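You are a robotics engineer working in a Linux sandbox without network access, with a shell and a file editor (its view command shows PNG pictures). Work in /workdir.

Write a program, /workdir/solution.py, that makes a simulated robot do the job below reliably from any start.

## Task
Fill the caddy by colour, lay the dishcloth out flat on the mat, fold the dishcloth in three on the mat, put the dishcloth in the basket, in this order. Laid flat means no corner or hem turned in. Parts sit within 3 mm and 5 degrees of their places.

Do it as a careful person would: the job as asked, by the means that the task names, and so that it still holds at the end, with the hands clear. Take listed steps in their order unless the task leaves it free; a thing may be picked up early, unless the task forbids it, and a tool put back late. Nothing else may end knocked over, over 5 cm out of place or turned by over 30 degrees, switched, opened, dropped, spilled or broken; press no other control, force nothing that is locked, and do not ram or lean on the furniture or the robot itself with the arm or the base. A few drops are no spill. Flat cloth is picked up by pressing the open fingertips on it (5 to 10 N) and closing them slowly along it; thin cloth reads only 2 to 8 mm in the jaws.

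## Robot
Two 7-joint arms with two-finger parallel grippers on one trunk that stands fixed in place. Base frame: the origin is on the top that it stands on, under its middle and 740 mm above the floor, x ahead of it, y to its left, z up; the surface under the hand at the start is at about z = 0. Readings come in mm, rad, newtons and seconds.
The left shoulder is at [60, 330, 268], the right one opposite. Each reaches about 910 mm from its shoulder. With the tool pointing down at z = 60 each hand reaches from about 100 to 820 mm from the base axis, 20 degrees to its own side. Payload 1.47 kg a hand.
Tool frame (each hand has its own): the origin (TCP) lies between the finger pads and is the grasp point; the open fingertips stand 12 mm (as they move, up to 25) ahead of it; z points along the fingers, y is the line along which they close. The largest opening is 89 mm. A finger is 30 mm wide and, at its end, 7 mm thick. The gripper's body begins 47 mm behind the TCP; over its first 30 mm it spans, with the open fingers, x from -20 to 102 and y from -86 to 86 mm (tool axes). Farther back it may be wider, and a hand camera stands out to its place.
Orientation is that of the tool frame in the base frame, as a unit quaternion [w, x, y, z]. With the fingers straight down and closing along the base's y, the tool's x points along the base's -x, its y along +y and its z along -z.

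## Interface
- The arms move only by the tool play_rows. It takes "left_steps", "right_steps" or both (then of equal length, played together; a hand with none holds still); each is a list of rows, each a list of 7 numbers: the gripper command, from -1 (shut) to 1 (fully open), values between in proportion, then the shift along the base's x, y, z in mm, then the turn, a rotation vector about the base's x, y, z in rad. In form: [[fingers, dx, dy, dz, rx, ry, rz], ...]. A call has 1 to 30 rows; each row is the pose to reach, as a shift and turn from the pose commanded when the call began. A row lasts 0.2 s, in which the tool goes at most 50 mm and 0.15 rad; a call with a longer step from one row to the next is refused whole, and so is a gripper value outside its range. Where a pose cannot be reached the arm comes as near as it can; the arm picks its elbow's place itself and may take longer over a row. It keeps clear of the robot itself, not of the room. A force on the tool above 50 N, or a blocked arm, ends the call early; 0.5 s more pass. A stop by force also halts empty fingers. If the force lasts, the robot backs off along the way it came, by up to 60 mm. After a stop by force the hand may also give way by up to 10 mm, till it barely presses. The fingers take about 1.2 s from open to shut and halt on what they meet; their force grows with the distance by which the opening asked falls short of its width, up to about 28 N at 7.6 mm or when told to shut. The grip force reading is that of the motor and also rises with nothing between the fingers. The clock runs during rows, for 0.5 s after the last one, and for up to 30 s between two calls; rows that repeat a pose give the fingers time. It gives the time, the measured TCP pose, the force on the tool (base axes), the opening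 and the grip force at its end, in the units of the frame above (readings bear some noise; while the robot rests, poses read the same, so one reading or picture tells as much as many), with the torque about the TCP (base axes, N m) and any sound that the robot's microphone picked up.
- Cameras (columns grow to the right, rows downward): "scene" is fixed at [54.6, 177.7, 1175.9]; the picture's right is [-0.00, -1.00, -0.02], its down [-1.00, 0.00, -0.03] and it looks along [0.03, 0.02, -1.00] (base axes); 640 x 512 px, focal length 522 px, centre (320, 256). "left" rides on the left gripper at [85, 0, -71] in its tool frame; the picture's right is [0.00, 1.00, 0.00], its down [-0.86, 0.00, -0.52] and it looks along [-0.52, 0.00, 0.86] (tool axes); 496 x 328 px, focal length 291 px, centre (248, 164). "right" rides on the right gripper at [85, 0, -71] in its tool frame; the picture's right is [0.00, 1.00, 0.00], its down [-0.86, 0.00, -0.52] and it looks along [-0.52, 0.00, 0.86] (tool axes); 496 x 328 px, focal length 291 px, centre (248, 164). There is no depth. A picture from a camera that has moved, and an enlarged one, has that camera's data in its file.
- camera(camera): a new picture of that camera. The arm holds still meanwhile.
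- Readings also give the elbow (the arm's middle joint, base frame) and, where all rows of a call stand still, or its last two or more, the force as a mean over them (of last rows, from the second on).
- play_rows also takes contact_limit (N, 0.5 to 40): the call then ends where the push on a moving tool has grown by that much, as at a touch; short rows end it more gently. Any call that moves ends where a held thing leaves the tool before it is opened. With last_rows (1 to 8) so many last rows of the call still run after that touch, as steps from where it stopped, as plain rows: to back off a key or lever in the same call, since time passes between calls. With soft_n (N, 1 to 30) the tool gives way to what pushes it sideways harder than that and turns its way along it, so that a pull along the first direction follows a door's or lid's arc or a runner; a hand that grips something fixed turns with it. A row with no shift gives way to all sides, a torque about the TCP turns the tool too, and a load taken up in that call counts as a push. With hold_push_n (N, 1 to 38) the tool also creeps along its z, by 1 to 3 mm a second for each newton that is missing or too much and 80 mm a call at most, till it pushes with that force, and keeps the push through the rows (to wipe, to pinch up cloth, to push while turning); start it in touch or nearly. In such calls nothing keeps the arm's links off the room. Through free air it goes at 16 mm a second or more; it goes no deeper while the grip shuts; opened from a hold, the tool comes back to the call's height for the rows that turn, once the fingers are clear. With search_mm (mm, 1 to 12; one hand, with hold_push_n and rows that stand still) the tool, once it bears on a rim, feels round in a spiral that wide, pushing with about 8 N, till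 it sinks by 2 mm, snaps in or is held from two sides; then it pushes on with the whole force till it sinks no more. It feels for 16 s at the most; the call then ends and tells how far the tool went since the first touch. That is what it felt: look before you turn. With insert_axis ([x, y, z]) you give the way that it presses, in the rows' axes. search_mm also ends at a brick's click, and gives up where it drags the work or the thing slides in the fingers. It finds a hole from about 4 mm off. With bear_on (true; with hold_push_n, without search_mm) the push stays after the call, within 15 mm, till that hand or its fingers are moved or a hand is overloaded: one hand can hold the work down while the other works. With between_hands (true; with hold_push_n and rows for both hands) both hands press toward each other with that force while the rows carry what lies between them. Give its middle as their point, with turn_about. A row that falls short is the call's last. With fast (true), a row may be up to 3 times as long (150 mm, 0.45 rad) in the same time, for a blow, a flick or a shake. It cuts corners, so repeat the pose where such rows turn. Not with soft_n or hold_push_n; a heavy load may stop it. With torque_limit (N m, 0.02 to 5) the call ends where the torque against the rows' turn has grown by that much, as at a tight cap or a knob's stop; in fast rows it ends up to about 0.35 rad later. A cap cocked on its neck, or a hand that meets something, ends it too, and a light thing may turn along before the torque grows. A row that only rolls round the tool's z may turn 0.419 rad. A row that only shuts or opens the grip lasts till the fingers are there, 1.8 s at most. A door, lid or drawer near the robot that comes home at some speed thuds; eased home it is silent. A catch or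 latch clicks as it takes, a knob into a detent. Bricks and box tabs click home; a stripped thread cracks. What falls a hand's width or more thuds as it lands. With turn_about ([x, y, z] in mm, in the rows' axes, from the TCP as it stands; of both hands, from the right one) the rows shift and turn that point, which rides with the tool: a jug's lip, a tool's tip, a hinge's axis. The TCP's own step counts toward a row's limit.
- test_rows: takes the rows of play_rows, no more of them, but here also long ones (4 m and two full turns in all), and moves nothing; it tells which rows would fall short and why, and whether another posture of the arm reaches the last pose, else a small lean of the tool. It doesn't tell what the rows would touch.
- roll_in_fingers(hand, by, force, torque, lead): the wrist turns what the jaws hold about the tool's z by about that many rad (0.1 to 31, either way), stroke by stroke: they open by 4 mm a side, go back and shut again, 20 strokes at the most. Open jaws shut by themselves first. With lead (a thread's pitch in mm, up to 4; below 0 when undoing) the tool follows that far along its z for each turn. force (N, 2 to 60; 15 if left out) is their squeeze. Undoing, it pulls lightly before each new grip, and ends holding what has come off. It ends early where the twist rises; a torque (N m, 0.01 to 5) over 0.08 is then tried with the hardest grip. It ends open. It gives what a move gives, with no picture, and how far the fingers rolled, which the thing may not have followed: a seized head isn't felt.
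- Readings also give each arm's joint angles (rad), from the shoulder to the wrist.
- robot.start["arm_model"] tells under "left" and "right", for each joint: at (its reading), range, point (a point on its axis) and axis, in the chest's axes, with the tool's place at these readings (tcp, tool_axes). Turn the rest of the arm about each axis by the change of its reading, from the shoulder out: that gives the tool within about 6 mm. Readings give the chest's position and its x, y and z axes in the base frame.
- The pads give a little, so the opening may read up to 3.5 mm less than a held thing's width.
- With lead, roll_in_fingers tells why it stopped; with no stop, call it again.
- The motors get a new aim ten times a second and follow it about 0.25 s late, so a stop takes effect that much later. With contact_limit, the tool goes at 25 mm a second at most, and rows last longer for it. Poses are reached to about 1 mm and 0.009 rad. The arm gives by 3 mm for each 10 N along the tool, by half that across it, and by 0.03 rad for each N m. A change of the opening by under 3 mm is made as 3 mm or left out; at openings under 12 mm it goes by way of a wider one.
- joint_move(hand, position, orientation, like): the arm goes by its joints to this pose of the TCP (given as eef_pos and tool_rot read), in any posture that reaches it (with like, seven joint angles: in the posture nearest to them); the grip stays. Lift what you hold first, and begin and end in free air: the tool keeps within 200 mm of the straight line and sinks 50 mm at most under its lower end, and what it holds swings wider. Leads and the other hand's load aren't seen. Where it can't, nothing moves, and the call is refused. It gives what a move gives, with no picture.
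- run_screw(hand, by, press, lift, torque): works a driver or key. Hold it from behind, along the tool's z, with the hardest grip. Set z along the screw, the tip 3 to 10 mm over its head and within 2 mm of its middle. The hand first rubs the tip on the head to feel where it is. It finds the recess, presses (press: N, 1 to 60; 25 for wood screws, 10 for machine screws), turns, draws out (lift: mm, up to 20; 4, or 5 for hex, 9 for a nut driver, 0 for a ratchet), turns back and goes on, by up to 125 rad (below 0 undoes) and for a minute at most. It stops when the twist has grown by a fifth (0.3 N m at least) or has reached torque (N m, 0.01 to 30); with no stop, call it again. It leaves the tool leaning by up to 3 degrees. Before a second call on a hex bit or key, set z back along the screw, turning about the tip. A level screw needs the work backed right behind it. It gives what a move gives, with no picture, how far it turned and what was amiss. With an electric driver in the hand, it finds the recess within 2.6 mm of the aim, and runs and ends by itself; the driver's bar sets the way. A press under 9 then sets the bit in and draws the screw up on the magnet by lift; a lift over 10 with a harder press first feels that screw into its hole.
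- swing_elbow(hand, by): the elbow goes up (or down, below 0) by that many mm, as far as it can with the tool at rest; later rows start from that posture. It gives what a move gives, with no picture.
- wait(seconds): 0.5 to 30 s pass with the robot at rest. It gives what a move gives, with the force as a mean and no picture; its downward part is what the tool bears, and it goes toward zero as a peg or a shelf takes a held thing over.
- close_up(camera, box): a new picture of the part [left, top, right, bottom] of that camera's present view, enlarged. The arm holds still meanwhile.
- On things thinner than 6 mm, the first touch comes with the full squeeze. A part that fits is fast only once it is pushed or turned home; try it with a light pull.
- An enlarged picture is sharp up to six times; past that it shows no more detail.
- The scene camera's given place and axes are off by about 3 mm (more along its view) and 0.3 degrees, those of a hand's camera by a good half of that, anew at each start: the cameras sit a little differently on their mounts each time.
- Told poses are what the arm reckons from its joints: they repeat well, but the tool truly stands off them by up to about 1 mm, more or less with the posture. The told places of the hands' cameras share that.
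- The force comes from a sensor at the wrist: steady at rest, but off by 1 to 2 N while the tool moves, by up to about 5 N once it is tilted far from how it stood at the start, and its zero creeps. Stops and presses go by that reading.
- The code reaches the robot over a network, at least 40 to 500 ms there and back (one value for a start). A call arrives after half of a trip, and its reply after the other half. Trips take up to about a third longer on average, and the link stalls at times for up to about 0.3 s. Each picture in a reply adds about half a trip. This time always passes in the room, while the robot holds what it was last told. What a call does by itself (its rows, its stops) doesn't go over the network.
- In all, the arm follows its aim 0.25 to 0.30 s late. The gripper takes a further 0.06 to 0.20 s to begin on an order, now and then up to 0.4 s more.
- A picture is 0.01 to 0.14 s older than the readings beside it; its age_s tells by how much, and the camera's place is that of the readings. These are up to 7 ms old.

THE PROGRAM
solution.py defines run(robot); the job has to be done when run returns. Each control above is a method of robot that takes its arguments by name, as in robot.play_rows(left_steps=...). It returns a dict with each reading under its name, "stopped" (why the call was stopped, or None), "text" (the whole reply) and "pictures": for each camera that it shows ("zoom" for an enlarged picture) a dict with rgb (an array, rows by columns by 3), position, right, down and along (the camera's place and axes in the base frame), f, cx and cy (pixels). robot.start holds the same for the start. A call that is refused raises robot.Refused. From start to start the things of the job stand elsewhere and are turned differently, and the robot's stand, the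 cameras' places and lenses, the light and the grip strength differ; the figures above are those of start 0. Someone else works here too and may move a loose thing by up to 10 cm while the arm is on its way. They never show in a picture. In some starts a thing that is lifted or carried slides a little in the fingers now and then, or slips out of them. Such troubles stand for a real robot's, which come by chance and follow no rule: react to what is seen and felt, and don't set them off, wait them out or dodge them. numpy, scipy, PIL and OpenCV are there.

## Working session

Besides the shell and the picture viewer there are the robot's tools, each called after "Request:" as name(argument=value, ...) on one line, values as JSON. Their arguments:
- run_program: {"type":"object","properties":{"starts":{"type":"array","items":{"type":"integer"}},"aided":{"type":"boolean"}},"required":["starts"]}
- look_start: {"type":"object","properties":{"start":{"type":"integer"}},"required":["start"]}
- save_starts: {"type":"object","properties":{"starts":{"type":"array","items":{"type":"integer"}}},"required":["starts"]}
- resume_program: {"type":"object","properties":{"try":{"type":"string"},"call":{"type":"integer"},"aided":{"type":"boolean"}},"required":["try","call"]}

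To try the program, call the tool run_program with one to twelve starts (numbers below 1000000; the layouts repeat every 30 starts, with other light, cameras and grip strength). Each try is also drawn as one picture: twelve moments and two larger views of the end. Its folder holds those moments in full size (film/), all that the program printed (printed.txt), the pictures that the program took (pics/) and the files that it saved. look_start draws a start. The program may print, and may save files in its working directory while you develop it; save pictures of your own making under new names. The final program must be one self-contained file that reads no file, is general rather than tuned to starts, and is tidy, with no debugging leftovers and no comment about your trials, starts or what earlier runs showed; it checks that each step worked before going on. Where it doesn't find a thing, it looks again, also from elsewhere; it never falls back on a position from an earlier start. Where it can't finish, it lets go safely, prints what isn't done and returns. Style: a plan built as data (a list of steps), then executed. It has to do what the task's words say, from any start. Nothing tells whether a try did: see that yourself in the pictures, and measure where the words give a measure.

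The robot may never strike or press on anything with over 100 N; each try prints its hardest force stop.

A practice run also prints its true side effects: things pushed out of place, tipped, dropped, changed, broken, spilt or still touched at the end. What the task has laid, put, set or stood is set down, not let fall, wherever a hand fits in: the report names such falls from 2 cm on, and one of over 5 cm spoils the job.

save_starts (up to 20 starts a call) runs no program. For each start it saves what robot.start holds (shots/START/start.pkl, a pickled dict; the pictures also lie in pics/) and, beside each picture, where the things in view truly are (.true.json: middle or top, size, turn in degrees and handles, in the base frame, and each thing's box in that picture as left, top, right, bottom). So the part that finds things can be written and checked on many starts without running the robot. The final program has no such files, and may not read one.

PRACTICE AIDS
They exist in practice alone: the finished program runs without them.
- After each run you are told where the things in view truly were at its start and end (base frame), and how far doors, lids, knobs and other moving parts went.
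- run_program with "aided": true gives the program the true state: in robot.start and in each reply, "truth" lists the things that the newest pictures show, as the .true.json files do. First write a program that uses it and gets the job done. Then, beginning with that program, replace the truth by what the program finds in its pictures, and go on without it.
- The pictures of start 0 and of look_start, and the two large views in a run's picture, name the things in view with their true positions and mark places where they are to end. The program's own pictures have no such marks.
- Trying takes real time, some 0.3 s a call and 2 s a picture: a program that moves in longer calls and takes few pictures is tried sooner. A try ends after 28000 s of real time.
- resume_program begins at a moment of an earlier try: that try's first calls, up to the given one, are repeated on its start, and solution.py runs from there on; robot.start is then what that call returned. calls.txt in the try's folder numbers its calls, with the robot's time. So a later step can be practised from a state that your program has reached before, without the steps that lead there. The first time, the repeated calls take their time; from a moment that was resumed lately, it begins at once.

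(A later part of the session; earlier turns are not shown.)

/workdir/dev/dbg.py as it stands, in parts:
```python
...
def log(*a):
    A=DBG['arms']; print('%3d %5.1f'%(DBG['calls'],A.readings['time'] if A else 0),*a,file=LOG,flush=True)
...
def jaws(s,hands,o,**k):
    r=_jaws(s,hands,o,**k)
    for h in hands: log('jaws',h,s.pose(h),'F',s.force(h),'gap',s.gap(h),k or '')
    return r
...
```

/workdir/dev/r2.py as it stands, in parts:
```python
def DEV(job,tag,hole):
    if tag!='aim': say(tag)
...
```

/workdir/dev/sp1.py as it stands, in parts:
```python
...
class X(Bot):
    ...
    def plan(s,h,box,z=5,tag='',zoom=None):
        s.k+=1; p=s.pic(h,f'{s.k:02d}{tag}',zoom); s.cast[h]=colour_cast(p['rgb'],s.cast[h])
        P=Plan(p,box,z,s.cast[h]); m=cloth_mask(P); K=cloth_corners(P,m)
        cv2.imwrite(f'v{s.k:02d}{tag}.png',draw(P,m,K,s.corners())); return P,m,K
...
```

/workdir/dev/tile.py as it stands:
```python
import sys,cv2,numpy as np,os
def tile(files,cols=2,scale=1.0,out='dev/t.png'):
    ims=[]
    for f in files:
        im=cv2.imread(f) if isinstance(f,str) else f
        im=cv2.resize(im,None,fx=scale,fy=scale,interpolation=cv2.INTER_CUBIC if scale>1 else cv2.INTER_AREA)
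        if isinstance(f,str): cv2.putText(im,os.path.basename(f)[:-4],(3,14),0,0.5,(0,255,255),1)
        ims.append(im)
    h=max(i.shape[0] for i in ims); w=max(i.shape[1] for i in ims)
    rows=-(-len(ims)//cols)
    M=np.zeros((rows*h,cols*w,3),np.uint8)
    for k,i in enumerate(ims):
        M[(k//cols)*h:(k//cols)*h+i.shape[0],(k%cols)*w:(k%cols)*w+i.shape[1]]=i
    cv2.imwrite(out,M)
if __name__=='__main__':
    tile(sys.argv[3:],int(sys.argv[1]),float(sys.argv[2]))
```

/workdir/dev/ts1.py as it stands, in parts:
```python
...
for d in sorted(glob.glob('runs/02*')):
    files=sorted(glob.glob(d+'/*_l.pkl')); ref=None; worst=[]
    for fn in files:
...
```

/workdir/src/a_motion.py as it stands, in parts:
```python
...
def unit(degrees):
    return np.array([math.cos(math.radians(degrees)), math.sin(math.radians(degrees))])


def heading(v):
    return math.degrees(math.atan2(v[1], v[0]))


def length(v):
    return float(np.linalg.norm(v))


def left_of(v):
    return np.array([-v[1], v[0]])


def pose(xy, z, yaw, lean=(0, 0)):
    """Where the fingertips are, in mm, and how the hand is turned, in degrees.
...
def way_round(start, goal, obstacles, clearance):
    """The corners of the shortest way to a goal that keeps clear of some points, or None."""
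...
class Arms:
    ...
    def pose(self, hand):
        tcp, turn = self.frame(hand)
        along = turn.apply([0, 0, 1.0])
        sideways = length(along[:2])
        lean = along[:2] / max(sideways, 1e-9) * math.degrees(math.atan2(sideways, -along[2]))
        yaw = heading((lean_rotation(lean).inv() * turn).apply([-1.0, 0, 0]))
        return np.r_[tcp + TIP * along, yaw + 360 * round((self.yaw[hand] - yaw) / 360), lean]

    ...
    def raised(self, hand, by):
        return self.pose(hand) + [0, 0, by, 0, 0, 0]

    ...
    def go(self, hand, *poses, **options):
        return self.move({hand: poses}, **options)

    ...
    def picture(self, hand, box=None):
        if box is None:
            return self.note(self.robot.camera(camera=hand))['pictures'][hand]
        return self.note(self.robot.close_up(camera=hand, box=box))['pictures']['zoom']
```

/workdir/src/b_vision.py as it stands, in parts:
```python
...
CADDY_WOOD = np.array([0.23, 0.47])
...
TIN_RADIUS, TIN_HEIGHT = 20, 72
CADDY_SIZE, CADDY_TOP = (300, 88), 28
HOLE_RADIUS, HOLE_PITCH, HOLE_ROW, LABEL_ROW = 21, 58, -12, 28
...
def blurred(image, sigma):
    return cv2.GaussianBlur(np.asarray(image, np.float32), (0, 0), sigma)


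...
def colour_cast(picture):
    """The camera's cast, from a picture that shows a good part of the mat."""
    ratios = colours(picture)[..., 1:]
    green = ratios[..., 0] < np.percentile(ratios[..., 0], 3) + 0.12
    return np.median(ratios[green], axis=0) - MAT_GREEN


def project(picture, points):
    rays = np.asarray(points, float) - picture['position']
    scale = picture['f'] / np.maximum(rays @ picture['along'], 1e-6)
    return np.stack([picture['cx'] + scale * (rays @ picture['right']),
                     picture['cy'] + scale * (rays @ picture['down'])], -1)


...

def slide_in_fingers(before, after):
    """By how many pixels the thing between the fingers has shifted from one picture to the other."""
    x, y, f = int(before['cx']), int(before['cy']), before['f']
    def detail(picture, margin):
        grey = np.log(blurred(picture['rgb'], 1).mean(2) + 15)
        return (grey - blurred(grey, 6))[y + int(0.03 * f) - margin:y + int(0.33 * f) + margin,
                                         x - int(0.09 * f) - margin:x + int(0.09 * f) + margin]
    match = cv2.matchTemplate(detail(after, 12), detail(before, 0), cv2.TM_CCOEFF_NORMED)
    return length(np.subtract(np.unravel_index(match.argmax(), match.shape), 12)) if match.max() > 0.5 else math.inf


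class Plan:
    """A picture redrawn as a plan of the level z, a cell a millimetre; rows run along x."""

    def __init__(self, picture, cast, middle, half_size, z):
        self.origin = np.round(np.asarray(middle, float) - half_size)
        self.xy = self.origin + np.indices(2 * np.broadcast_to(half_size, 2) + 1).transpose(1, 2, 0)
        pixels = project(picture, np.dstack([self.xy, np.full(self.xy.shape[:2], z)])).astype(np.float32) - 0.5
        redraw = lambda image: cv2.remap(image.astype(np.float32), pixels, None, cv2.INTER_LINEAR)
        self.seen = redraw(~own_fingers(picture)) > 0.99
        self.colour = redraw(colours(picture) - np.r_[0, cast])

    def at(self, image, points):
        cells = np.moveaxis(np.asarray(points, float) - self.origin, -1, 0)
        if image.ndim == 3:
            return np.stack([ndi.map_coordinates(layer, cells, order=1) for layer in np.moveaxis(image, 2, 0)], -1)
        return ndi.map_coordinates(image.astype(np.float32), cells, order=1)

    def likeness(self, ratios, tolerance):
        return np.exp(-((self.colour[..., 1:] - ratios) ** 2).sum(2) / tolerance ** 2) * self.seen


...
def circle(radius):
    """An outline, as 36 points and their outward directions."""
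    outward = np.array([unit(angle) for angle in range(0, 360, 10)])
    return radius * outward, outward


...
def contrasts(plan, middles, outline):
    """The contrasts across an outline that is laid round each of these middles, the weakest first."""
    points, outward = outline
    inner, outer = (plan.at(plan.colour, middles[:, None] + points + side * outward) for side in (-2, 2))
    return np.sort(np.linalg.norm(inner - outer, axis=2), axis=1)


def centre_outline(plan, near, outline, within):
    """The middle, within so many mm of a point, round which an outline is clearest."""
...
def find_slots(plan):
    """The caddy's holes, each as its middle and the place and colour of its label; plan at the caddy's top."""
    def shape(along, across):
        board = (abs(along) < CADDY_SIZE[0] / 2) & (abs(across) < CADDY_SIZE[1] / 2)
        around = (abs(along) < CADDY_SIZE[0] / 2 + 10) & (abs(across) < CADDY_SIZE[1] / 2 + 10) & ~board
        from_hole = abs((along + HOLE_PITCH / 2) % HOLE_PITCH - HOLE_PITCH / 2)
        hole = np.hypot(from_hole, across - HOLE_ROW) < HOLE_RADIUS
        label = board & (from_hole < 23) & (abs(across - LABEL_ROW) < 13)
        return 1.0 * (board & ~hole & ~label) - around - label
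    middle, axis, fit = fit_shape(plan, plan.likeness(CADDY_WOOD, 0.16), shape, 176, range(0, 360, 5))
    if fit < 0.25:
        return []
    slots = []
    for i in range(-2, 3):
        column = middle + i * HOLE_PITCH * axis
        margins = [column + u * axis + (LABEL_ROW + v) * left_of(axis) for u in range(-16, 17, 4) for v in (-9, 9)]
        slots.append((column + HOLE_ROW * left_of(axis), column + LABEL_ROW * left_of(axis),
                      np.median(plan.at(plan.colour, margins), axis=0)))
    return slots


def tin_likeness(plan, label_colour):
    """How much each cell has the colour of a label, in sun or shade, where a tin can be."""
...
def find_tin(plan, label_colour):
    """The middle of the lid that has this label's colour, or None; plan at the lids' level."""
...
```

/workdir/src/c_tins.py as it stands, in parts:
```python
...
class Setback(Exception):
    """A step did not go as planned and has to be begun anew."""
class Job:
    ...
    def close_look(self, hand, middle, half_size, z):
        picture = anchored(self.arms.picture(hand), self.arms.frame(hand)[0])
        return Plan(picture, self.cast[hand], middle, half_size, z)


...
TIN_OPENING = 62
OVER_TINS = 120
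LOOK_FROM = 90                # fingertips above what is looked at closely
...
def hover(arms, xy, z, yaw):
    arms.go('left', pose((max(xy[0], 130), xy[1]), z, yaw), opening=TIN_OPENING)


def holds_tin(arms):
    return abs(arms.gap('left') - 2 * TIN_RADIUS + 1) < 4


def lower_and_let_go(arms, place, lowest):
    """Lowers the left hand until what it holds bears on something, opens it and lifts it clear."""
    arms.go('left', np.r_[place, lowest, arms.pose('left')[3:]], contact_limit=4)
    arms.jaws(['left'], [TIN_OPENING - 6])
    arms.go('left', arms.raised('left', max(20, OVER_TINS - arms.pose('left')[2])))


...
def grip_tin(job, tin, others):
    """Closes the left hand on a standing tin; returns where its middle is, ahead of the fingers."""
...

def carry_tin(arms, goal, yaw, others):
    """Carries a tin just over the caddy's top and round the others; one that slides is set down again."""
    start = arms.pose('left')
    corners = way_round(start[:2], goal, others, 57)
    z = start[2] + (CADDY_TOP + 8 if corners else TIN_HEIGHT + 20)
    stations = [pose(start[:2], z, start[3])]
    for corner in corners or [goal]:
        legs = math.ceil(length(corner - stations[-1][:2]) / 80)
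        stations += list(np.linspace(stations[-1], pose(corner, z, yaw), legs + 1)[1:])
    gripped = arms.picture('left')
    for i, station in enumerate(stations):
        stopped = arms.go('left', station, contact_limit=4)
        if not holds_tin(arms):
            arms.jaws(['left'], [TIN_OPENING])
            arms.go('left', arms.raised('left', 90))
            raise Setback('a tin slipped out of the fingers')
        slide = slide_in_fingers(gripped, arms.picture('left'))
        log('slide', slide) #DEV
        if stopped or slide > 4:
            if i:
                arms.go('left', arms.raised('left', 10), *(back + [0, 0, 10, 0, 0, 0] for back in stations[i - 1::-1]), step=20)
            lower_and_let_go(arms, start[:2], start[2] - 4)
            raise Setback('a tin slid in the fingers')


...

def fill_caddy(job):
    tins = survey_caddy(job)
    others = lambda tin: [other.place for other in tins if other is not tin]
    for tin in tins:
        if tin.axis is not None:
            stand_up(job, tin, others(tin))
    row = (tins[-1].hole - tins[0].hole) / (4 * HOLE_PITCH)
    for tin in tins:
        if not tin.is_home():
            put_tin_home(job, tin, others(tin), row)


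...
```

```bash
cd /workdir; cat runs/025_start9/printed.txt; cat runs/025_start19/printed.txt;  cat runs/025_start14/printed.txt; grep -n -B12 -A6 "searched" runs/025_start9/log.txt | cut -c1-170 | head -60; grep -n -B6 "no longer" runs/025_start19/log.txt | cut -c1-150
```

```text
23 searched
27 a tin did not go into its hole
51 a tin slid in the fingers
113 a tin slid in the fingers
202 (190, -60) [[178, 336, 4], [189, -64, 8], [382, 45, 4], [202, 400, 5]] [400 222 398  68] open 0.62 top 44.0
92 a tin is no longer where it was
99 a tin is no longer where it was
144 (230, -20) [[182, 379, 4], [227, -20, 4], [412, 100, 4], [213, 441, 3]] [402 221 395  69] open 0.63 top 42.0
21 a tin slid in the fingers
63 a tin slid in the fingers
87 a tin slid in the fingers
196 (280, -110) [[222, 289, 4], [260, -117, 1], [356, 81, 4], [238, 355, 4]] [408 220 298  68] open 0.61 top 30.0
16- 16  30.4 move left [ 266.7 -171.5   61.3 -179.4    0.    -0.1] F [ 0.   0.  -0.7] gap 38.8
17- 17  30.4 pic 017_carry_tin_l [[123, 512, 9], [364, 570, 13], [357, 703, 9], [109, 660, 9]] [248 133 252 149] open 0.32 top 54.0
18- 17  30.4 slide 0.0
19- 18  33.4 move left [ 223.8 -203.7   62.8 -179.4    0.    -0.1] F [-0.1 -0.3 -0.6] gap 38.8
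20- 19  33.4 pic 019_carry_tin_l [[123, 512, 9], [364, 570, 13], [357, 703, 9], [109, 660, 9]] [248 133 252 149] open 0.32 top 54.0
21- 19  33.4 slide 0.0
22- 20  36.4 move left [ 182.1 -236.7   61.6 -179.5   -0.1    0.5] F [ 0.2 -0.1 -0.5] gap 38.8
23- 21  36.4 pic 021_carry_tin_l [[123, 512, 9], [364, 570, 13], [357, 703, 9], [109, 660, 9]] [248 133 252 149] open 0.32 top 54.0
24- 21  36.4 slide 0.0
25- 22  38.3 STOP stopped in row 1 (left hand): the force on the tool changed by as much as was asked; the commanded pose now li
26- 22  38.3 move left [ 181.7 -236.2   47.  -179.7    0.    -0.2] F [-0.7  0.1  0.8] gap 39.1
27- 23  55.5 jaws left [ 189.1 -238.1   47.1 -179.4    0.1    0.2] F [-0.1  5.1  6.5] gap 39.1 {'hold_push_n': 8, 'search_mm': 5}
28: 23  55.5 searched
29- 24  58.2 move left [ 295.8 -130.9  121.7 -179.9   -0.1    0.1] F [-0.2  0.3 -0.9] gap 39.1
30- 25  62.5 STOP stopped in row 3 (left hand): the force on the tool changed by as much as was asked; the commanded pose now li
31- 25  62.5 move left [ 297.4 -130.4   40.9 -179.9    0.     0. ] F [-0.2  0.2  0.5] gap 39.1
32- 26  63.7 jaws left [ 298.1 -130.9   40.8 -179.9    0.     0. ] F [-0.6  0.2  0. ] gap 55.9 
33- 27  64.8 move left [ 297.5 -130.5  119.8 -179.9    0.     0. ] F [-0.4  0.2 -0.2] gap 55.9
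34- 27  64.8 a tin did not go into its hole
108- 87 124.0 jaws left [ 349.5 -237.7   32.9 -179.3   -0.1   -0. ] F [0.  0.1 0.6] gap 56.0 
109- 88 125.2 move left [ 350.1 -237.8  120.3 -179.3    0.    -0.1] F [0.  0.2 0.8] gap 56.0
110- 89 126.3 move left [ 408.1 -234.3  137.5 -179.3   -0.1   -0.1] F [-0.3  0.   0.5] gap 62.1
111- 90 126.3 pic 090_put_tin_home_l [[92, 472, 9], [336, 520, 13], [333, 654, 9], [83, 620, 9]] [249 134 252 148] open 0.33 top 54.0
112- 91 128.2 move left [ 220.4 -125.3  162.2 -180.1    0.3   -0.2] F [-0.3  0.3  0.5] gap 62.1
113- 92 128.2 pic 092_grip_tin_l [[92, 472, 9], [336, 520, 13], [333, 654, 9], [83, 620, 9]] [249 134 252 148] open 0.33 top 54.0
114: 92 128.2 a tin is no longer where it was
--
116- 94 132.5 move left [ 280.8 -137.1  415.1 -269.8    0.2  -31. ] F [ 0.  -0.2  1.6] gap 89.0
117- 95 132.5 pic 095_survey_caddy_l [[92, 472, 9], [336, 520, 13], [333, 654, 9], [83, 620, 9]] [249 134 252 148] open 0.33 top 54.0
118- 96 137.9 move left [ 407.5 -235.9  138.7 -179.5    0.    -0.1] F [-0.2  0.3  0.6] gap 62.1
119- 97 137.9 pic 097_put_tin_home_l [[92, 472, 9], [336, 520, 13], [333, 654, 9], [83, 620, 9]] [249 134 252 148] open 0.33 top 54.0
120- 98 139.8 move left [ 220.7 -124.8  161.4 -180.1    0.     0.1] F [ 0.2 -0.2  0.7] gap 62.1
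121- 99 139.8 pic 099_grip_tin_l [[92, 472, 9], [336, 520, 13], [333, 654, 9], [83, 620, 9]] [249 134 252 148] open 0.33 top 54.0
122: 99 139.8 a tin is no longer where it was
```

```bash
cd /workdir; sed -n 1,16p runs/025_start9/log.txt | cut -c1-120; python3 dev/tile.py 4 0.68 runs/025_start9/01[3579]_carry_tin_l.png runs/025_start9/04[357]_carry_tin_l.png runs/025_start9/109_carry_tin_l.png runs/025_start14/01[357]_carry_tin_l.png runs/025_start14/059_carry_tin_l.png runs/025_start19/09[29]_grip_tin_l.png runs/025_start19/095*.png
```

```text
  1   3.2 move right [ 399.5 -480.8  350.4  -60.     0.2    0. ] F [ 0.   0.4 -0.3] gap 88.9
  3  12.5 move left [ 279.9 -137.6  414.5 -270.1   -0.4  -30.8] F [-0.1  0.1 -0.1] gap 88.9
  4  12.5 pic 004_survey_caddy_l [[123, 512, 9], [364, 570, 13], [357, 703, 9], [109, 660, 9]] [248 133 252 149] open 0.
  5  17.1 move left [ 175.9 -236.5  137.5 -179.7    0.2    0. ] F [-0.2  0.1 -0.1] gap 61.9
  6  17.1 pic 006_put_tin_home_l [[123, 512, 9], [364, 570, 13], [357, 703, 9], [109, 660, 9]] [248 133 252 149] open 0.
  7  18.8 move left [ 293.6 -132.4  163.3 -179.8    0.1   -0.2] F [0.2 0.  0. ] gap 61.9
  8  18.8 pic 008_grip_tin_l [[123, 512, 9], [364, 570, 13], [357, 703, 9], [109, 660, 9]] [248 133 252 149] open 0.32 t
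  9  20.1 move left [ 297.5 -131.9   92.1 -180.3   -0.2    0.3] F [-0.2 -0.2 -0.2] gap 61.9
 10  20.1 pic 010_grip_tin_l [[123, 512, 9], [364, 570, 13], [357, 703, 9], [109, 660, 9]] [248 133 252 149] open 0.32 t
 11  23.6 move left [ 297.5 -130.1   26.  -180.3    0.3    0.2] F [ 0.1  0.1 -0.3] gap 61.9
 12  25.1 jaws left [ 297.9 -130.4   26.2 -179.9    0.2    0.2] F [-0.3  0.5  0.1] gap 38.8 
 13  25.1 pic 013_carry_tin_l [[123, 512, 9], [364, 570, 13], [357, 703, 9], [109, 660, 9]] [248 133 252 149] open 0.32 
 14  27.5 move left [ 298.6 -131.    62.5 -179.9    0.    -0.3] F [-0.3 -0.1 -0.6] gap 38.8
 15  27.5 pic 015_carry_tin_l [[123, 512, 9], [364, 570, 13], [357, 703, 9], [109, 660, 9]] [248 133 252 149] open 0.32 
 15  27.5 slide 0.0
 16  30.4 move left [ 266.7 -171.5   61.3 -179.4    0.    -0.1] F [ 0.   0.  -0.7] gap 38.8
```

View /workdir/dev/t.png

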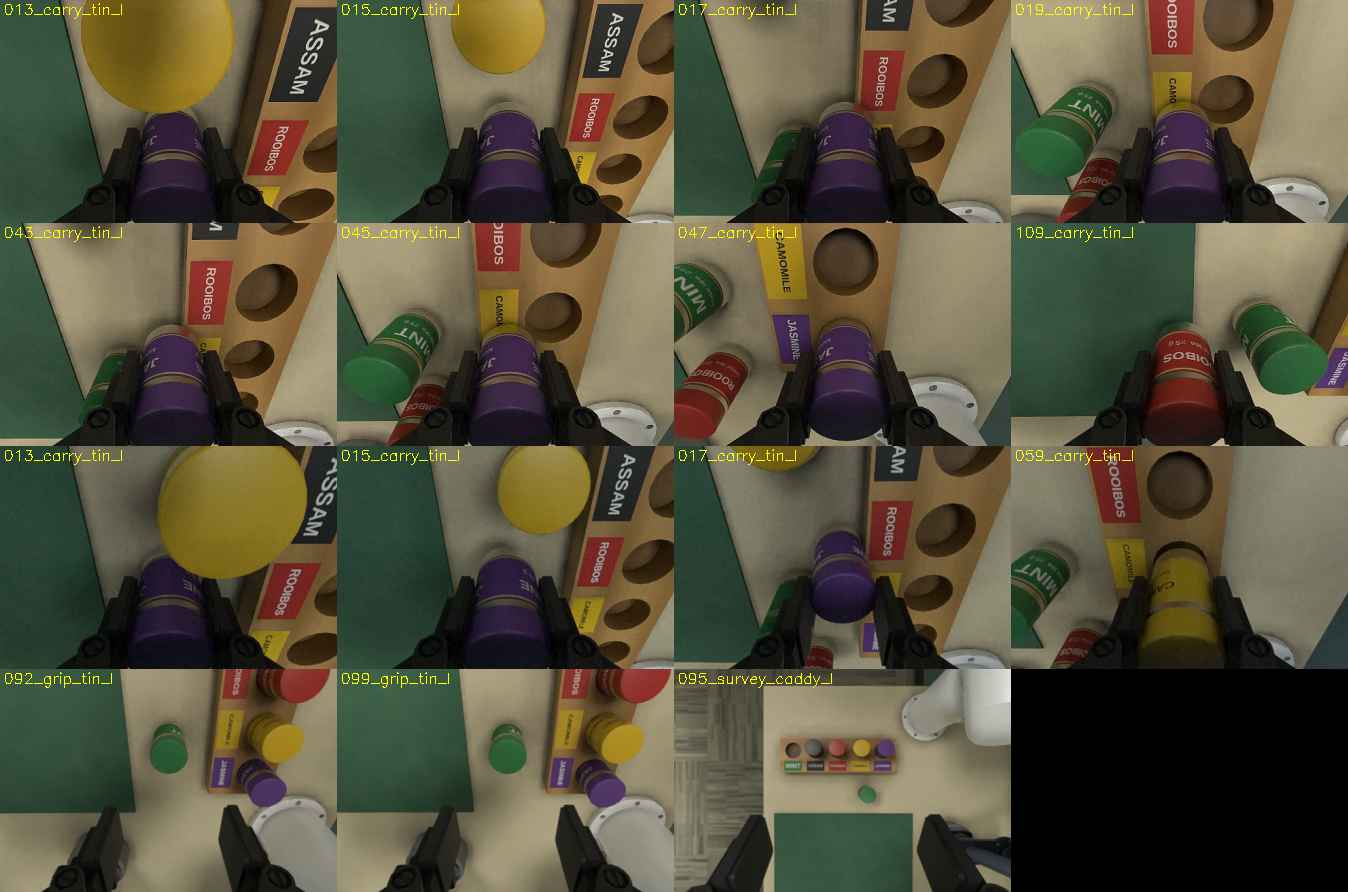

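```bash
cd /workdir; cat dev/tv8.py; cat > dev/ts2.py <<'EOF'
import glob,pickle,re,os,sys
exec(open('src/a_motion.py').read()); exec(open('src/b_vision.py').read())
d='runs/025_start19/'
p=pickle.load(open(d+'095_survey_caddy_l.pkl','rb'))[0]
cast=colour_cast(p); tops=Plan(p,cast,(260,-130),(260,290),CADDY_TOP)
slots=find_slots(tops); col=slots[-1][2]; print(col)
lids=Plan(p,cast,(260,-130),(260,290),TIN_HEIGHT); print(find_tin(lids,col),find_tin.s)
q,t=pickle.load(open(d+'099_grip_tin_l.pkl','rb'))
print([ (x['name'],x['centre']) for x in t if 'mint' in x['name']])
pl=Plan(q,cast,(220,-125),130,69); print(find_tin(pl,col),find_tin.s)
b=pl.colour[...,0]; like=tin_likeness(pl,col)* np.exp(-((b - col[0] - 0.12) / 0.75) ** 4)
print(pl.at(pl.colour,[(220,-125),(225,-125),(215,-125)]))
print(contrasts(pl,np.array([[222.,-124]]),circle(20)).round(2))
im=np.hstack([np.clip((pl.colour[...,0]-3)*100,0,255),like*255,np.clip(pl.colour[...,1]*150+128,0,255)]).astype(np.uint8)
cv2.imwrite('dev/t.png',cv2.resize(im,None,fx=1.5,fy=1.5))
EOF
python3 dev/ts2.py
```

```text
import pickle,glob,time,sys
exec(open('src/a_motion.py').read()); exec(open('src/b_vision.py').read())
np.set_printoptions(precision=2,suppress=True,linewidth=220)
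N=['jasm','camo','rooi','assa','mint']
for f in sys.argv[1:]:
    p,t=pickle.load(open(f,'rb')); c=colour_cast(p); t0=time.time()
    T={x['name'][:4]:np.array(x['centre']) for x in t if ' tin' in x['name']}
    S=find_slots(Plan(p,c,(270,-170),(260,240),28)); P=Plan(p,c,(250,-150),250,72); Q=Plan(p,c,(250,-150),250,20)
    out=[]
    for s,n in zip(S,N):
        m=find_tin(P,s[1]); o='%s z%d %.2f %.2f'%(n,T[n][2],*find_tin.s)
        if m is None or length(m-T[n][:2])>7:
            o+=' WRONG%s'%m if m is not None else ''
            r=find_fallen_tin(Q,s[1]); o+=' fallen %.2f %s'%(find_fallen_tin.s[0],r and (r[0]-T[n][:2],round(heading(r[1]))))
        out.append(o)
    print(f[5:],' | '.join(out),round(time.time()-t0,1))
[ 4.4958982  -0.28129005  0.3794299 ]
[ 220.75 -126.25] (np.float32(0.18161003), np.float32(0.009907546))
[('mint tin', [222.0, -125.0, 36.0])]
None (np.float32(0.010005158), np.float32(0.009495874))
[[ 4.1522584  -0.7405231   0.53438115]
 [ 4.169438   -0.7303842   0.5185145 ]
 [ 4.119194   -0.7696595   0.54118353]]
[[0.03 0.04 0.05 0.06 0.07 0.08 0.11 0.14 0.14 0.15 0.15 0.15 0.19 0.22
  0.23 0.24 0.32 0.33 0.34 0.35 0.42 0.45 0.45 0.49 0.5  0.5  0.5  0.53
  0.55 0.61 0.61 0.63 0.63 0.83 0.86 0.91]]
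```

View /workdir/dev/t.png

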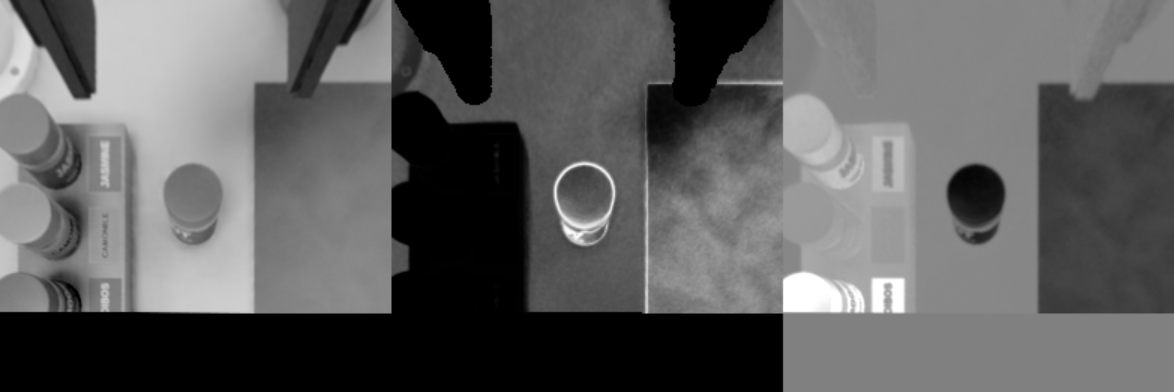

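```bash
cd /workdir; cat > dev/ts3.py <<'EOF'
import pickle,glob,time,sys
exec(open('src/a_motion.py').read()); exec(open('src/b_vision.py').read())
np.set_printoptions(precision=2,suppress=True,linewidth=220,floatmode='fixed')
N=['jasm','camo','rooi','assa','mint']
for d in sorted(glob.glob('runs/021*')+glob.glob('runs/025*')):
    f=sorted(glob.glob(d+'/*survey_caddy*.pkl'))[0]
    p,t=pickle.load(open(f,'rb')); c=colour_cast(p)
    T={x['name'][:4]:np.array(x['centre']) for x in t if ' tin' in x['name']}
    S=find_slots(Plan(p,c,(270,-170),(260,240),28)); P=Plan(p,c,(250,-150),250,72)
    out=[]
    for s,n in zip(S,N):
        m=find_tin(P,s[2]); lid=P.at(cv2.blur(P.colour,(15,15)),[T[n][:2]])[0]
        out.append('%.2f'%find_tin.s[0]+(' %s %s'%(s[2][1:],lid[1:]) if n in('mint','jasm') else ''))
    print(d[5:],' | '.join(out))
EOF
python3 dev/ts3.py; ls runs/0*/pics | grep zoom | head -3; grep -l close_up dev/*.py
```

```text
004_zoom.json
004_zoom.png
005_zoom.json
dev/lib0.py
dev/lib1.pyTraceback (most recent call last):
  File "/workdir/dev/ts3.py", line 6, in <module>
    f=sorted(glob.glob(d+'/*survey_caddy*.pkl'))[0]
      ~~~~~~~~~~~~~~~~~~~~~~~~~~~~~~~~~~~~~~~~~~^^^
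IndexError: list index out of range
```

```bash
cd /workdir; ls runs/021_start1 | head -5; sed -i "s#sorted(glob.glob(d+'/\*survey_caddy\*.pkl'))\[0\]#sorted(glob.glob(d+'/*survey*.pkl')+glob.glob(d+'/00*.pkl'))[0]#" dev/ts3.py; python3 dev/ts3.py; ls -d runs/0*/pics/*zoom.png | head -5
```

```text
004_survey_l.pkl
004_survey_l.png
006_look_l.pkl
006_look_l.png
008_look_l.pkl
021_start1 0.29 [ 0.35 -0.58] [ 0.23 -0.43] | 0.28 | 0.28 | 0.26 | 0.28 [-0.49  0.44] [-0.51  0.38]
021_start2 0.29 [ 0.35 -0.57] [ 0.24 -0.44] | 0.28 | 0.29 | 0.26 | 0.29 [-0.40  0.37] [-0.46  0.39]
021_start3 0.30 [ 0.36 -0.61] [ 0.24 -0.44] | 0.29 | 0.29 | 0.27 | 0.29 [-0.52  0.45] [-0.51  0.37]
021_start4 0.29 [ 0.35 -0.57] [ 0.23 -0.42] | 0.29 | 0.29 | 0.26 | 0.28 [-0.49  0.44] [-0.50  0.37]
021_start5 0.30 [ 0.35 -0.58] [ 0.24 -0.43] | 0.29 | 0.29 | 0.28 | 0.28 [-0.42  0.40] [-0.47  0.38]
021_start6 0.29 [ 0.34 -0.54] [ 0.23 -0.43] | 0.26 | 0.28 | 0.23 | 0.28 [-0.40  0.39] [-0.48  0.39]
025_start10 0.29 [ 0.36 -0.60] [ 0.23 -0.43] | 0.29 | 0.29 | 0.28 | 0.26 [-0.38  0.40] [-0.53  0.41]
025_start12 0.29 [ 0.36 -0.60] [ 0.23 -0.42] | 0.28 | 0.28 | 0.26 | 0.27 [-0.49  0.44] [-0.53  0.38]
025_start13 0.29 [ 0.36 -0.59] [ 0.22 -0.42] | 0.29 | 0.29 | 0.25 | 0.29 [-0.49  0.42] [-0.49  0.38]
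025_start14 0.29 [ 0.35 -0.58] [ 0.22 -0.42] | 0.28 | 0.28 | 0.27 | 0.29 [-0.43  0.39] [-0.52  0.42]
025_start19 0.29 [ 0.36 -0.57] [ 0.22 -0.40] | 0.29 | 0.28 | 0.25 | 0.23 [-0.34  0.39] [-0.51  0.39]
025_start7 0.29 [ 0.35 -0.57] [ 0.22 -0.42] | 0.28 | 0.28 | 0.26 | 0.26 [-0.37  0.38] [-0.49  0.38]
025_start8 0.29 [ 0.34 -0.56] [ 0.22 -0.43] | 0.29 | 0.28 | 0.26 | 0.23 [-0.30  0.35] [-0.49  0.40]
025_start9 0.29 [ 0.35 -0.58] [ 0.21 -0.40] | 0.29 | 0.29 | 0.27 | 0.28 [-0.47  0.43] [-0.50  0.38]
runs/003_start0/pics/004_zoom.png
runs/003_start0/pics/005_zoom.png
runs/003_start0/pics/006_zoom.png
runs/003_start0/pics/007_zoom.png
runs/007_start1/pics/006_zoom.png
```

```bash
cd /workdir; python3 - <<'EOF'
s=open('src/b_vision.py').read()
old=s[s.index("        margins = [column + u"):s.index("    return slots")]
new='''        margins = [[column + u * axis + (LABEL_ROW + side * v) * left_of(axis) for u in range(-14, 15, 2)]
                   for side in (-1, 1) for v in range(6, 13)]
        colour = max(np.median(plan.at(plan.colour, margins), axis=1), key=lambda c: length(c[1:] - CADDY_WOOD))
        slots.append((column + HOLE_ROW * left_of(axis), column + LABEL_ROW * left_of(axis), colour))
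'''
s=s.replace(old,new)
old=s[s.index("def slide_in_fingers"):s.index("class Plan")]
new='''def has_slid(before, after):
    """Whether the thing between the fingers has shifted; one of two bands of it may be hidden."""
    x, y, f = int(before['cx']), int(before['cy']), before['f']
    def detail(picture, top, bottom, margin):
        grey = np.log(blurred(picture['rgb'], 1).mean(2) + 15)
        return (grey - blurred(grey, 6))[y + int(top * f) - margin:y + int(bottom * f) + margin,
                                         x - int(0.09 * f) - margin:x + int(0.09 * f) + margin]
    match = max((cv2.matchTemplate(detail(after, *band, 12), detail(before, *band, 0), cv2.TM_CCOEFF_NORMED)
                 for band in ((0.03, 0.2), (0.17, 0.45))), key=np.max)
    return match.max() < 0.5 or length(np.subtract(np.unravel_index(match.argmax(), match.shape), 12)) > 4


'''
s=s.replace(old,new)
open('src/b_vision.py','w').write(s)
EOF
python3 dev/ts3.py; cat > dev/ts4.py <<'EOF'
import pickle,glob,time,sys
exec(open('src/a_motion.py').read()); exec(open('src/b_vision.py').read())
np.set_printoptions(precision=2,suppress=True,linewidth=220,floatmode='fixed')
N=['jasm','camo','rooi','assa','mint']
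for d in sorted(glob.glob('runs/025*')):
    f=sorted(glob.glob(d+'/*survey_caddy*.pkl'))[0]
    p,t=pickle.load(open(f,'rb')); c=colour_cast(p)
    S=find_slots(Plan(p,c,(270,-170),(260,240),28)); out=[]
    for g in sorted(glob.glob(d+'/*grip_tin*.pkl'))[:14]:
        q,t=pickle.load(open(g,'rb'))
        T={x['name'][:4]:np.array(x['centre']) for x in t if ' tin' in x['name']}
        tcp=np.array(q['position'])[:2]-[85,0]
        n=min(T,key=lambda n:length(T[n][:2]-tcp))
        m=find_tin(Plan(q,c,T[n][:2],130,70),S[N.index(n)][2])
        out.append('%s %.2f%s'%(n[0],find_tin.s[0],'' if m is not None and length(m-T[n][:2])<4 else '!'))
    print(d[5:],*out)
    ref=None;sl=[]
    for fn in sorted(glob.glob(d+'/*_l.pkl')):
        if 'carry_tin' not in fn: ref=None; continue
        p=pickle.load(open(fn,'rb'))[0]
        if ref is None: ref=p; continue
        if has_slid(ref,p): sl.append(fn[-19:-16])
    print('   slid',sl)
EOF
python3 dev/ts4.py
```

```text
021_start1 0.29 [ 0.34 -0.60] [ 0.23 -0.43] | 0.28 | 0.29 | 0.26 | 0.28 [-0.51  0.44] [-0.51  0.38]
021_start2 0.29 [ 0.34 -0.58] [ 0.24 -0.44] | 0.28 | 0.29 | 0.26 | 0.29 [-0.49  0.38] [-0.46  0.39]
021_start3 0.30 [ 0.37 -0.62] [ 0.24 -0.44] | 0.29 | 0.29 | 0.27 | 0.29 [-0.56  0.45] [-0.51  0.37]
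021_start4 0.30 [ 0.35 -0.60] [ 0.23 -0.42] | 0.28 | 0.29 | 0.27 | 0.29 [-0.50  0.43] [-0.50  0.37]
021_start5 0.30 [ 0.35 -0.60] [ 0.24 -0.43] | 0.29 | 0.29 | 0.28 | 0.30 [-0.52  0.41] [-0.47  0.38]
021_start6 0.29 [ 0.35 -0.56] [ 0.23 -0.43] | 0.26 | 0.28 | 0.24 | 0.29 [-0.43  0.39] [-0.48  0.39]
025_start10 0.29 [ 0.36 -0.61] [ 0.23 -0.43] | 0.29 | 0.29 | 0.28 | 0.29 [-0.50  0.42] [-0.53  0.41]
025_start12 0.30 [ 0.35 -0.62] [ 0.23 -0.42] | 0.28 | 0.29 | 0.26 | 0.28 [-0.50  0.42] [-0.53  0.38]
025_start13 0.29 [ 0.35 -0.61] [ 0.22 -0.42] | 0.29 | 0.29 | 0.25 | 0.29 [-0.50  0.40] [-0.49  0.38]
025_start14 0.29 [ 0.35 -0.59] [ 0.22 -0.42] | 0.27 | 0.28 | 0.26 | 0.29 [-0.51  0.39] [-0.52  0.42]
025_start19 0.30 [ 0.35 -0.60] [ 0.22 -0.40] | 0.29 | 0.29 | 0.26 | 0.28 [-0.47  0.42] [-0.51  0.39]
025_start7 0.29 [ 0.34 -0.58] [ 0.22 -0.42] | 0.28 | 0.28 | 0.26 | 0.28 [-0.47  0.42] [-0.49  0.38]
025_start8 0.29 [ 0.33 -0.59] [ 0.22 -0.43] | 0.29 | 0.28 | 0.26 | 0.29 [-0.48  0.39] [-0.49  0.40]
025_start9 0.29 [ 0.35 -0.60] [ 0.21 -0.40] | 0.28 | 0.29 | 0.27 | 0.29 [-0.57  0.43] [-0.50  0.38]
025_start10 j 0.30 j 0.25 c 0.29 c 0.26 c 0.29 c 0.24 c 0.29 c 0.26 c 0.29 c 0.27 c 0.29 c 0.25 c 0.29 c 0.23
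   slid []
025_start12 j 0.29 j 0.27 c 0.29 c 0.27 c 0.29 c 0.22 c 0.29 c 0.20 c 0.29 c 0.27 c 0.29 c 0.25 c 0.29 c 0.26
   slid []
025_start13 j 0.29! j 0.25 c 0.29 c 0.22 r 0.25 r 0.20! a 0.26 a 0.21 m 0.25 m 0.18
   slid []
025_start14 j 0.28 j 0.21 j 0.28 j 0.20 c 0.28 c 0.20 c 0.29 c 0.25 c 0.28 c 0.21 r 0.22 r 0.20 a 0.23 a 0.19
   slid ['017']
025_start19 j 0.30 j 0.28 c 0.29 c 0.24 r 0.28 r 0.23 a 0.24 a 0.15! m 0.24 m 0.25 m 0.25 m 0.21
   slid []
025_start7 j 0.29 j 0.26 c 0.29 c 0.25 c 0.29 c 0.25 c 0.29 c 0.27 c 0.29 c 0.26 c 0.29 c 0.26 c 0.29 c 0.23
   slid []
025_start8 j 0.28 j 0.23 c 0.28 c 0.22 c 0.28 c 0.23 c 0.29 c 0.21 c 0.28 c 0.24 c 0.29 c 0.21 c 0.29 c 0.22
   slid []
025_start9 j 0.29 j 0.22 j 0.28 j 0.21 j 0.29 j 0.21 c 0.29 c 0.23 r 0.26 r 0.19 r 0.22 r 0.13! a 0.22 a 0.15!
   slid ['047', '109']
```

```bash
cd /workdir; python3 - <<'EOF'
s=open('src/c_tins.py').read()
old=s[s.index("def carry_tin"):s.index("def fill_caddy")]
new='''def tin_route(start, goal, yaw, others):
    """Poses, from the present one on, that lead a held tin just over the caddy's top and round the others."""
    corners = way_round(start[:2], goal, others, 57)
    z = start[2] + (CADDY_TOP + 8 if corners else TIN_HEIGHT + 20)
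    route = [start, pose(start[:2], z, start[3])]
    for corner in corners or [goal]:
        legs = math.ceil(length(corner - route[-1][:2]) / 80)
        route += list(np.linspace(route[-1], pose(corner, z, yaw), legs + 1)[1:])
    return route


def take_tin_back(arms, route):
    """Goes back along a route, a little higher, and stands the held tin where it was."""
    arms.go('left', arms.raised('left', 10), *(p + [0, 0, 10, 0, 0, 0] for p in route[:0:-1]), step=20)
    lower_and_let_go(arms, route[0][:2], route[0][2] - 4)


def put_tin_home(job, tin, others, row):
    arms = job.arms
    yaw = heading(row) - 180
    hover(arms, tin.hole, CADDY_TOP + LOOK_FROM + 20, yaw)
    hole = centre_outline(job.close_look('left', tin.hole, 50, CADDY_TOP), tin.hole, circle(HOLE_RADIUS), 12)
    aim = hole - grip_tin(job, tin, others) * unit(yaw)
    route, gripped = tin_route(arms.pose('left'), aim, yaw, others), arms.picture('left')
    for i, station in enumerate(route[1:], 1):
        stopped = arms.go('left', station, contact_limit=4)
        if not holds_tin(arms):
            arms.jaws(['left'], [TIN_OPENING])
            arms.go('left', arms.raised('left', 90))
            raise Setback('a tin slipped out of the fingers')
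        if stopped or i + 1 < len(route) and has_slid(gripped, arms.picture('left')):
            take_tin_back(arms, route[:i])
            raise Setback('a tin slid in the fingers')
    arms.go('left', pose(aim, route[0][2] - 4, yaw), contact_limit=4)
    is_high = lambda: arms.pose('left')[2] > route[0][2] + CADDY_TOP - 8
    if is_high() and holds_tin(arms) and not has_slid(gripped, arms.picture('left')):
        arms.jaws(['left'], [0, 0], hold_push_n=8, search_mm=5)
        DEV(job,'searched',hole) #DEV
        if is_high():
            take_tin_back(arms, route)
            raise Setback('a tin did not go into its hole')
    arms.jaws(['left'], [46, TIN_OPENING - 6])
    arms.go('left', arms.raised('left', OVER_TINS - arms.pose('left')[2]))
    tin.place = hole


'''
s=s.replace(old,new)
open('src/c_tins.py','w').write(s)
EOF
python3 dev/tile.py 3 0.9 runs/025_start{7,8,9,10,13,14}/*survey_mat_r.png; grep -h "survey_basket\|move left" runs/025_start8/log.txt | tail -12 | cut -c1-150
```

```text
142 232.2 move left [ 373.  -110.2   73.4 -180.     0.3   -0.3] F [-1.3 -0.6 -0.6] gap 38.9
143 235.1 move left [ 373.4 -110.8   27.5 -180.     0.3   -0.3] F [-0.4  0.   0.3] gap 38.9
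145 237.9 move left [ 373.5 -110.8  120.3 -180.     0.3   -0.3] F [-0.6 -0.5  0. ] gap 56.0
146 244.2 move left [253.2 590.1 393.6   0.1 -30.6  -0.3] F [-0.4 -0.7  0.7] gap 88.7
147 244.2 pic 147_survey_basket_l [[133, 528, 9], [380, 516, 13], [410, 646, 9], [160, 674, 9]] [247 133 252 148] open 0.32 top 54.0
148 247.0 move left [367.4 535.  120.4  -9.4  -0.2   0.1] F [-0.5 -0.4  0.3] gap 40.3
149 248.4 move left [366.5 534.4  18.7  -9.5  -0.1   0.2] F [-0.1 -0.6  0.7] gap 40.3
152 259.8 move left [365.6 534.3  18.9  -9.5   0.    0.3] F [-0.6 -0.3  0.3] gap 2.3
153 260.7 move left [366.3 534.9  29.2  -9.6   0.    0.1] F [-0.2 -0.7  0.2] gap 2.3
154 266.5 move left [ 229.7 -110.5    7.3  -80.     0.    -0.2] F [-0.3  0.   0.7] gap 2.9
156 269.6 move left [ 229.5 -110.3  118.1  -80.     0.    -0.2] F [-0.6 -0.4  0.1] gap 29.5
157 273.6 move left [ 380.1  560.5  219.8 -139.9   -0.     0.1] F [-0.6 -1.4  0.5] gap 29.5
```

View /workdir/dev/t.png

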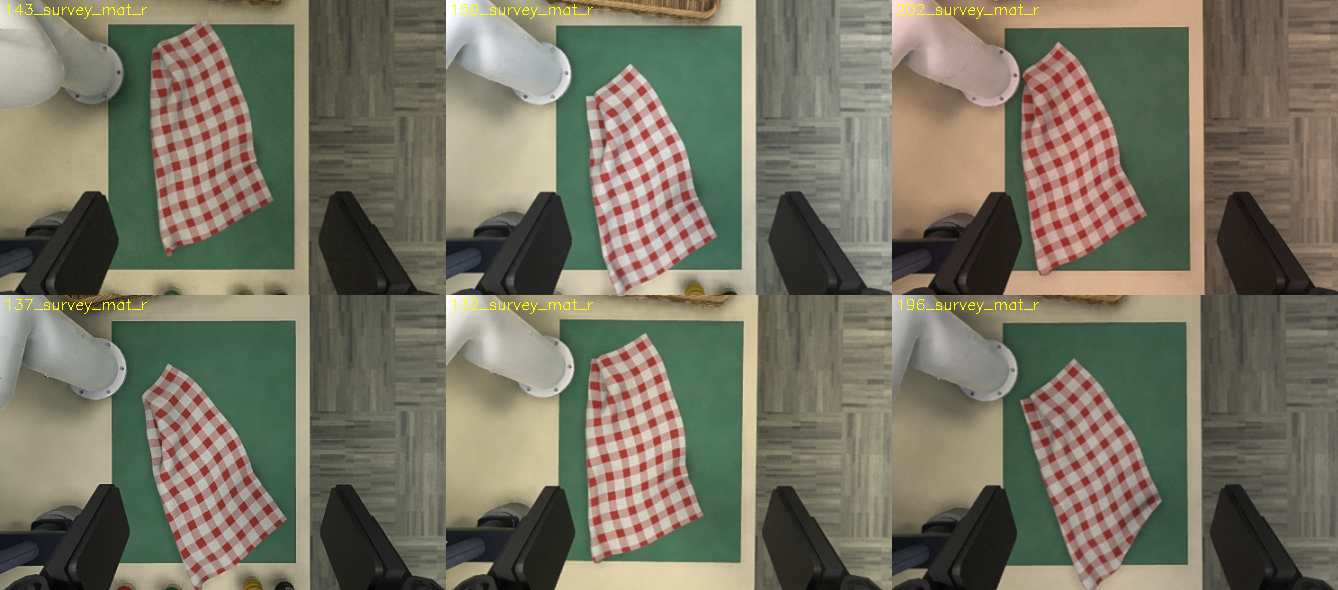

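View /workdir/runs/025_start8/film.png

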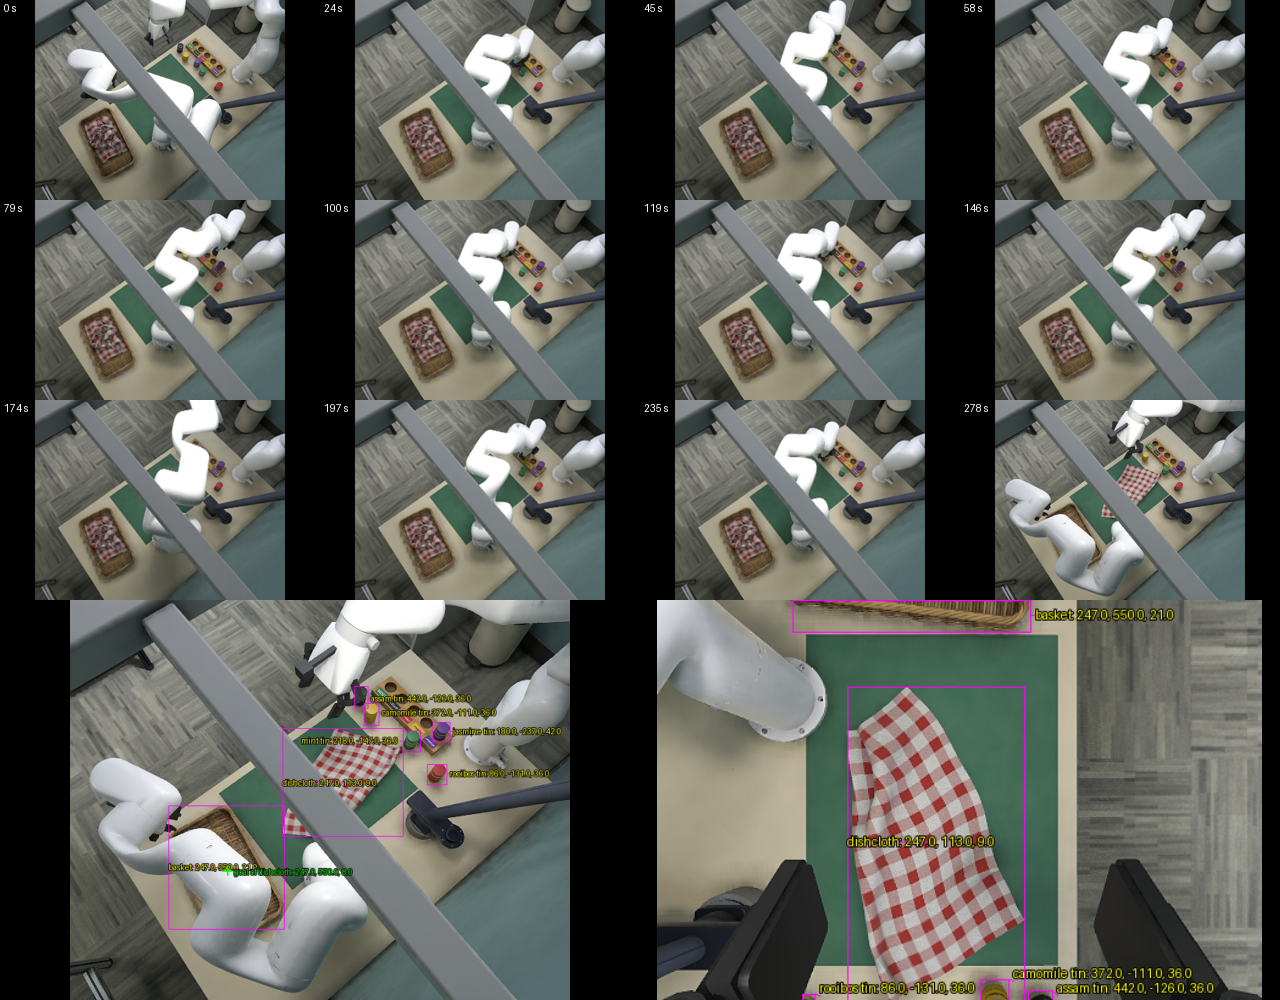

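```bash
cd /workdir; python3 - <<'EOF'
import pickle,glob
for s in (7,8,9,10,12,13,14,19):
    o=[]
    for f in sorted(glob.glob('runs/025_start%d/*.pkl'%s)):
        if '004_' in f or 'survey_basket' in f or 'survey_mat' in f:
            t=pickle.load(open(f,'rb'))[1]
            b=[x for x in t if x['name']=='basket']
            o.append((b[0]['centre'][:2],b[0].get('yaw')) if b else None)
    print(s,o)
EOF
grep -n "basket" runs/025_start8/calls.txt | head; tail -12 runs/025_start8/calls.txt | cut -c1-200
```

```text
7 [None, ([282.0, 579.0], 84.0), ([282.0, 578.0], 84.0)]
8 [None, ([246.0, 593.0], 81.0), ([247.0, 550.0], 83.0)]
9 [None, ([214.0, 606.0], 97.0), ([214.0, 602.0], 97.0)]
10 [None, ([171.0, 579.0], 102.0), ([171.0, 578.0], 102.0)]
12 [None, ([173.0, 601.0], 100.0), ([173.0, 600.0], 100.0)]
13 [None, ([267.0, 571.0], 84.0), ([267.0, 569.0], 84.0)]
14 [None, ([175.0, 578.0], 82.0), ([175.0, 578.0], 82.0)]
19 [None, ([186.0, 562.0], 94.0), ([186.0, 562.0], 94.0)]
148 247.0 s play_rows
149 248.4 s play_rows
150 249.9 s play_rows
151 258.3 s play_rows
152 259.8 s play_rows
153 260.7 s play_rows
154 266.5 s play_rows
155 268.2 s play_rows
156 269.6 s play_rows
157 273.6 s play_rows
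158 278.1 s play_rows
159 278.3 s camera
```

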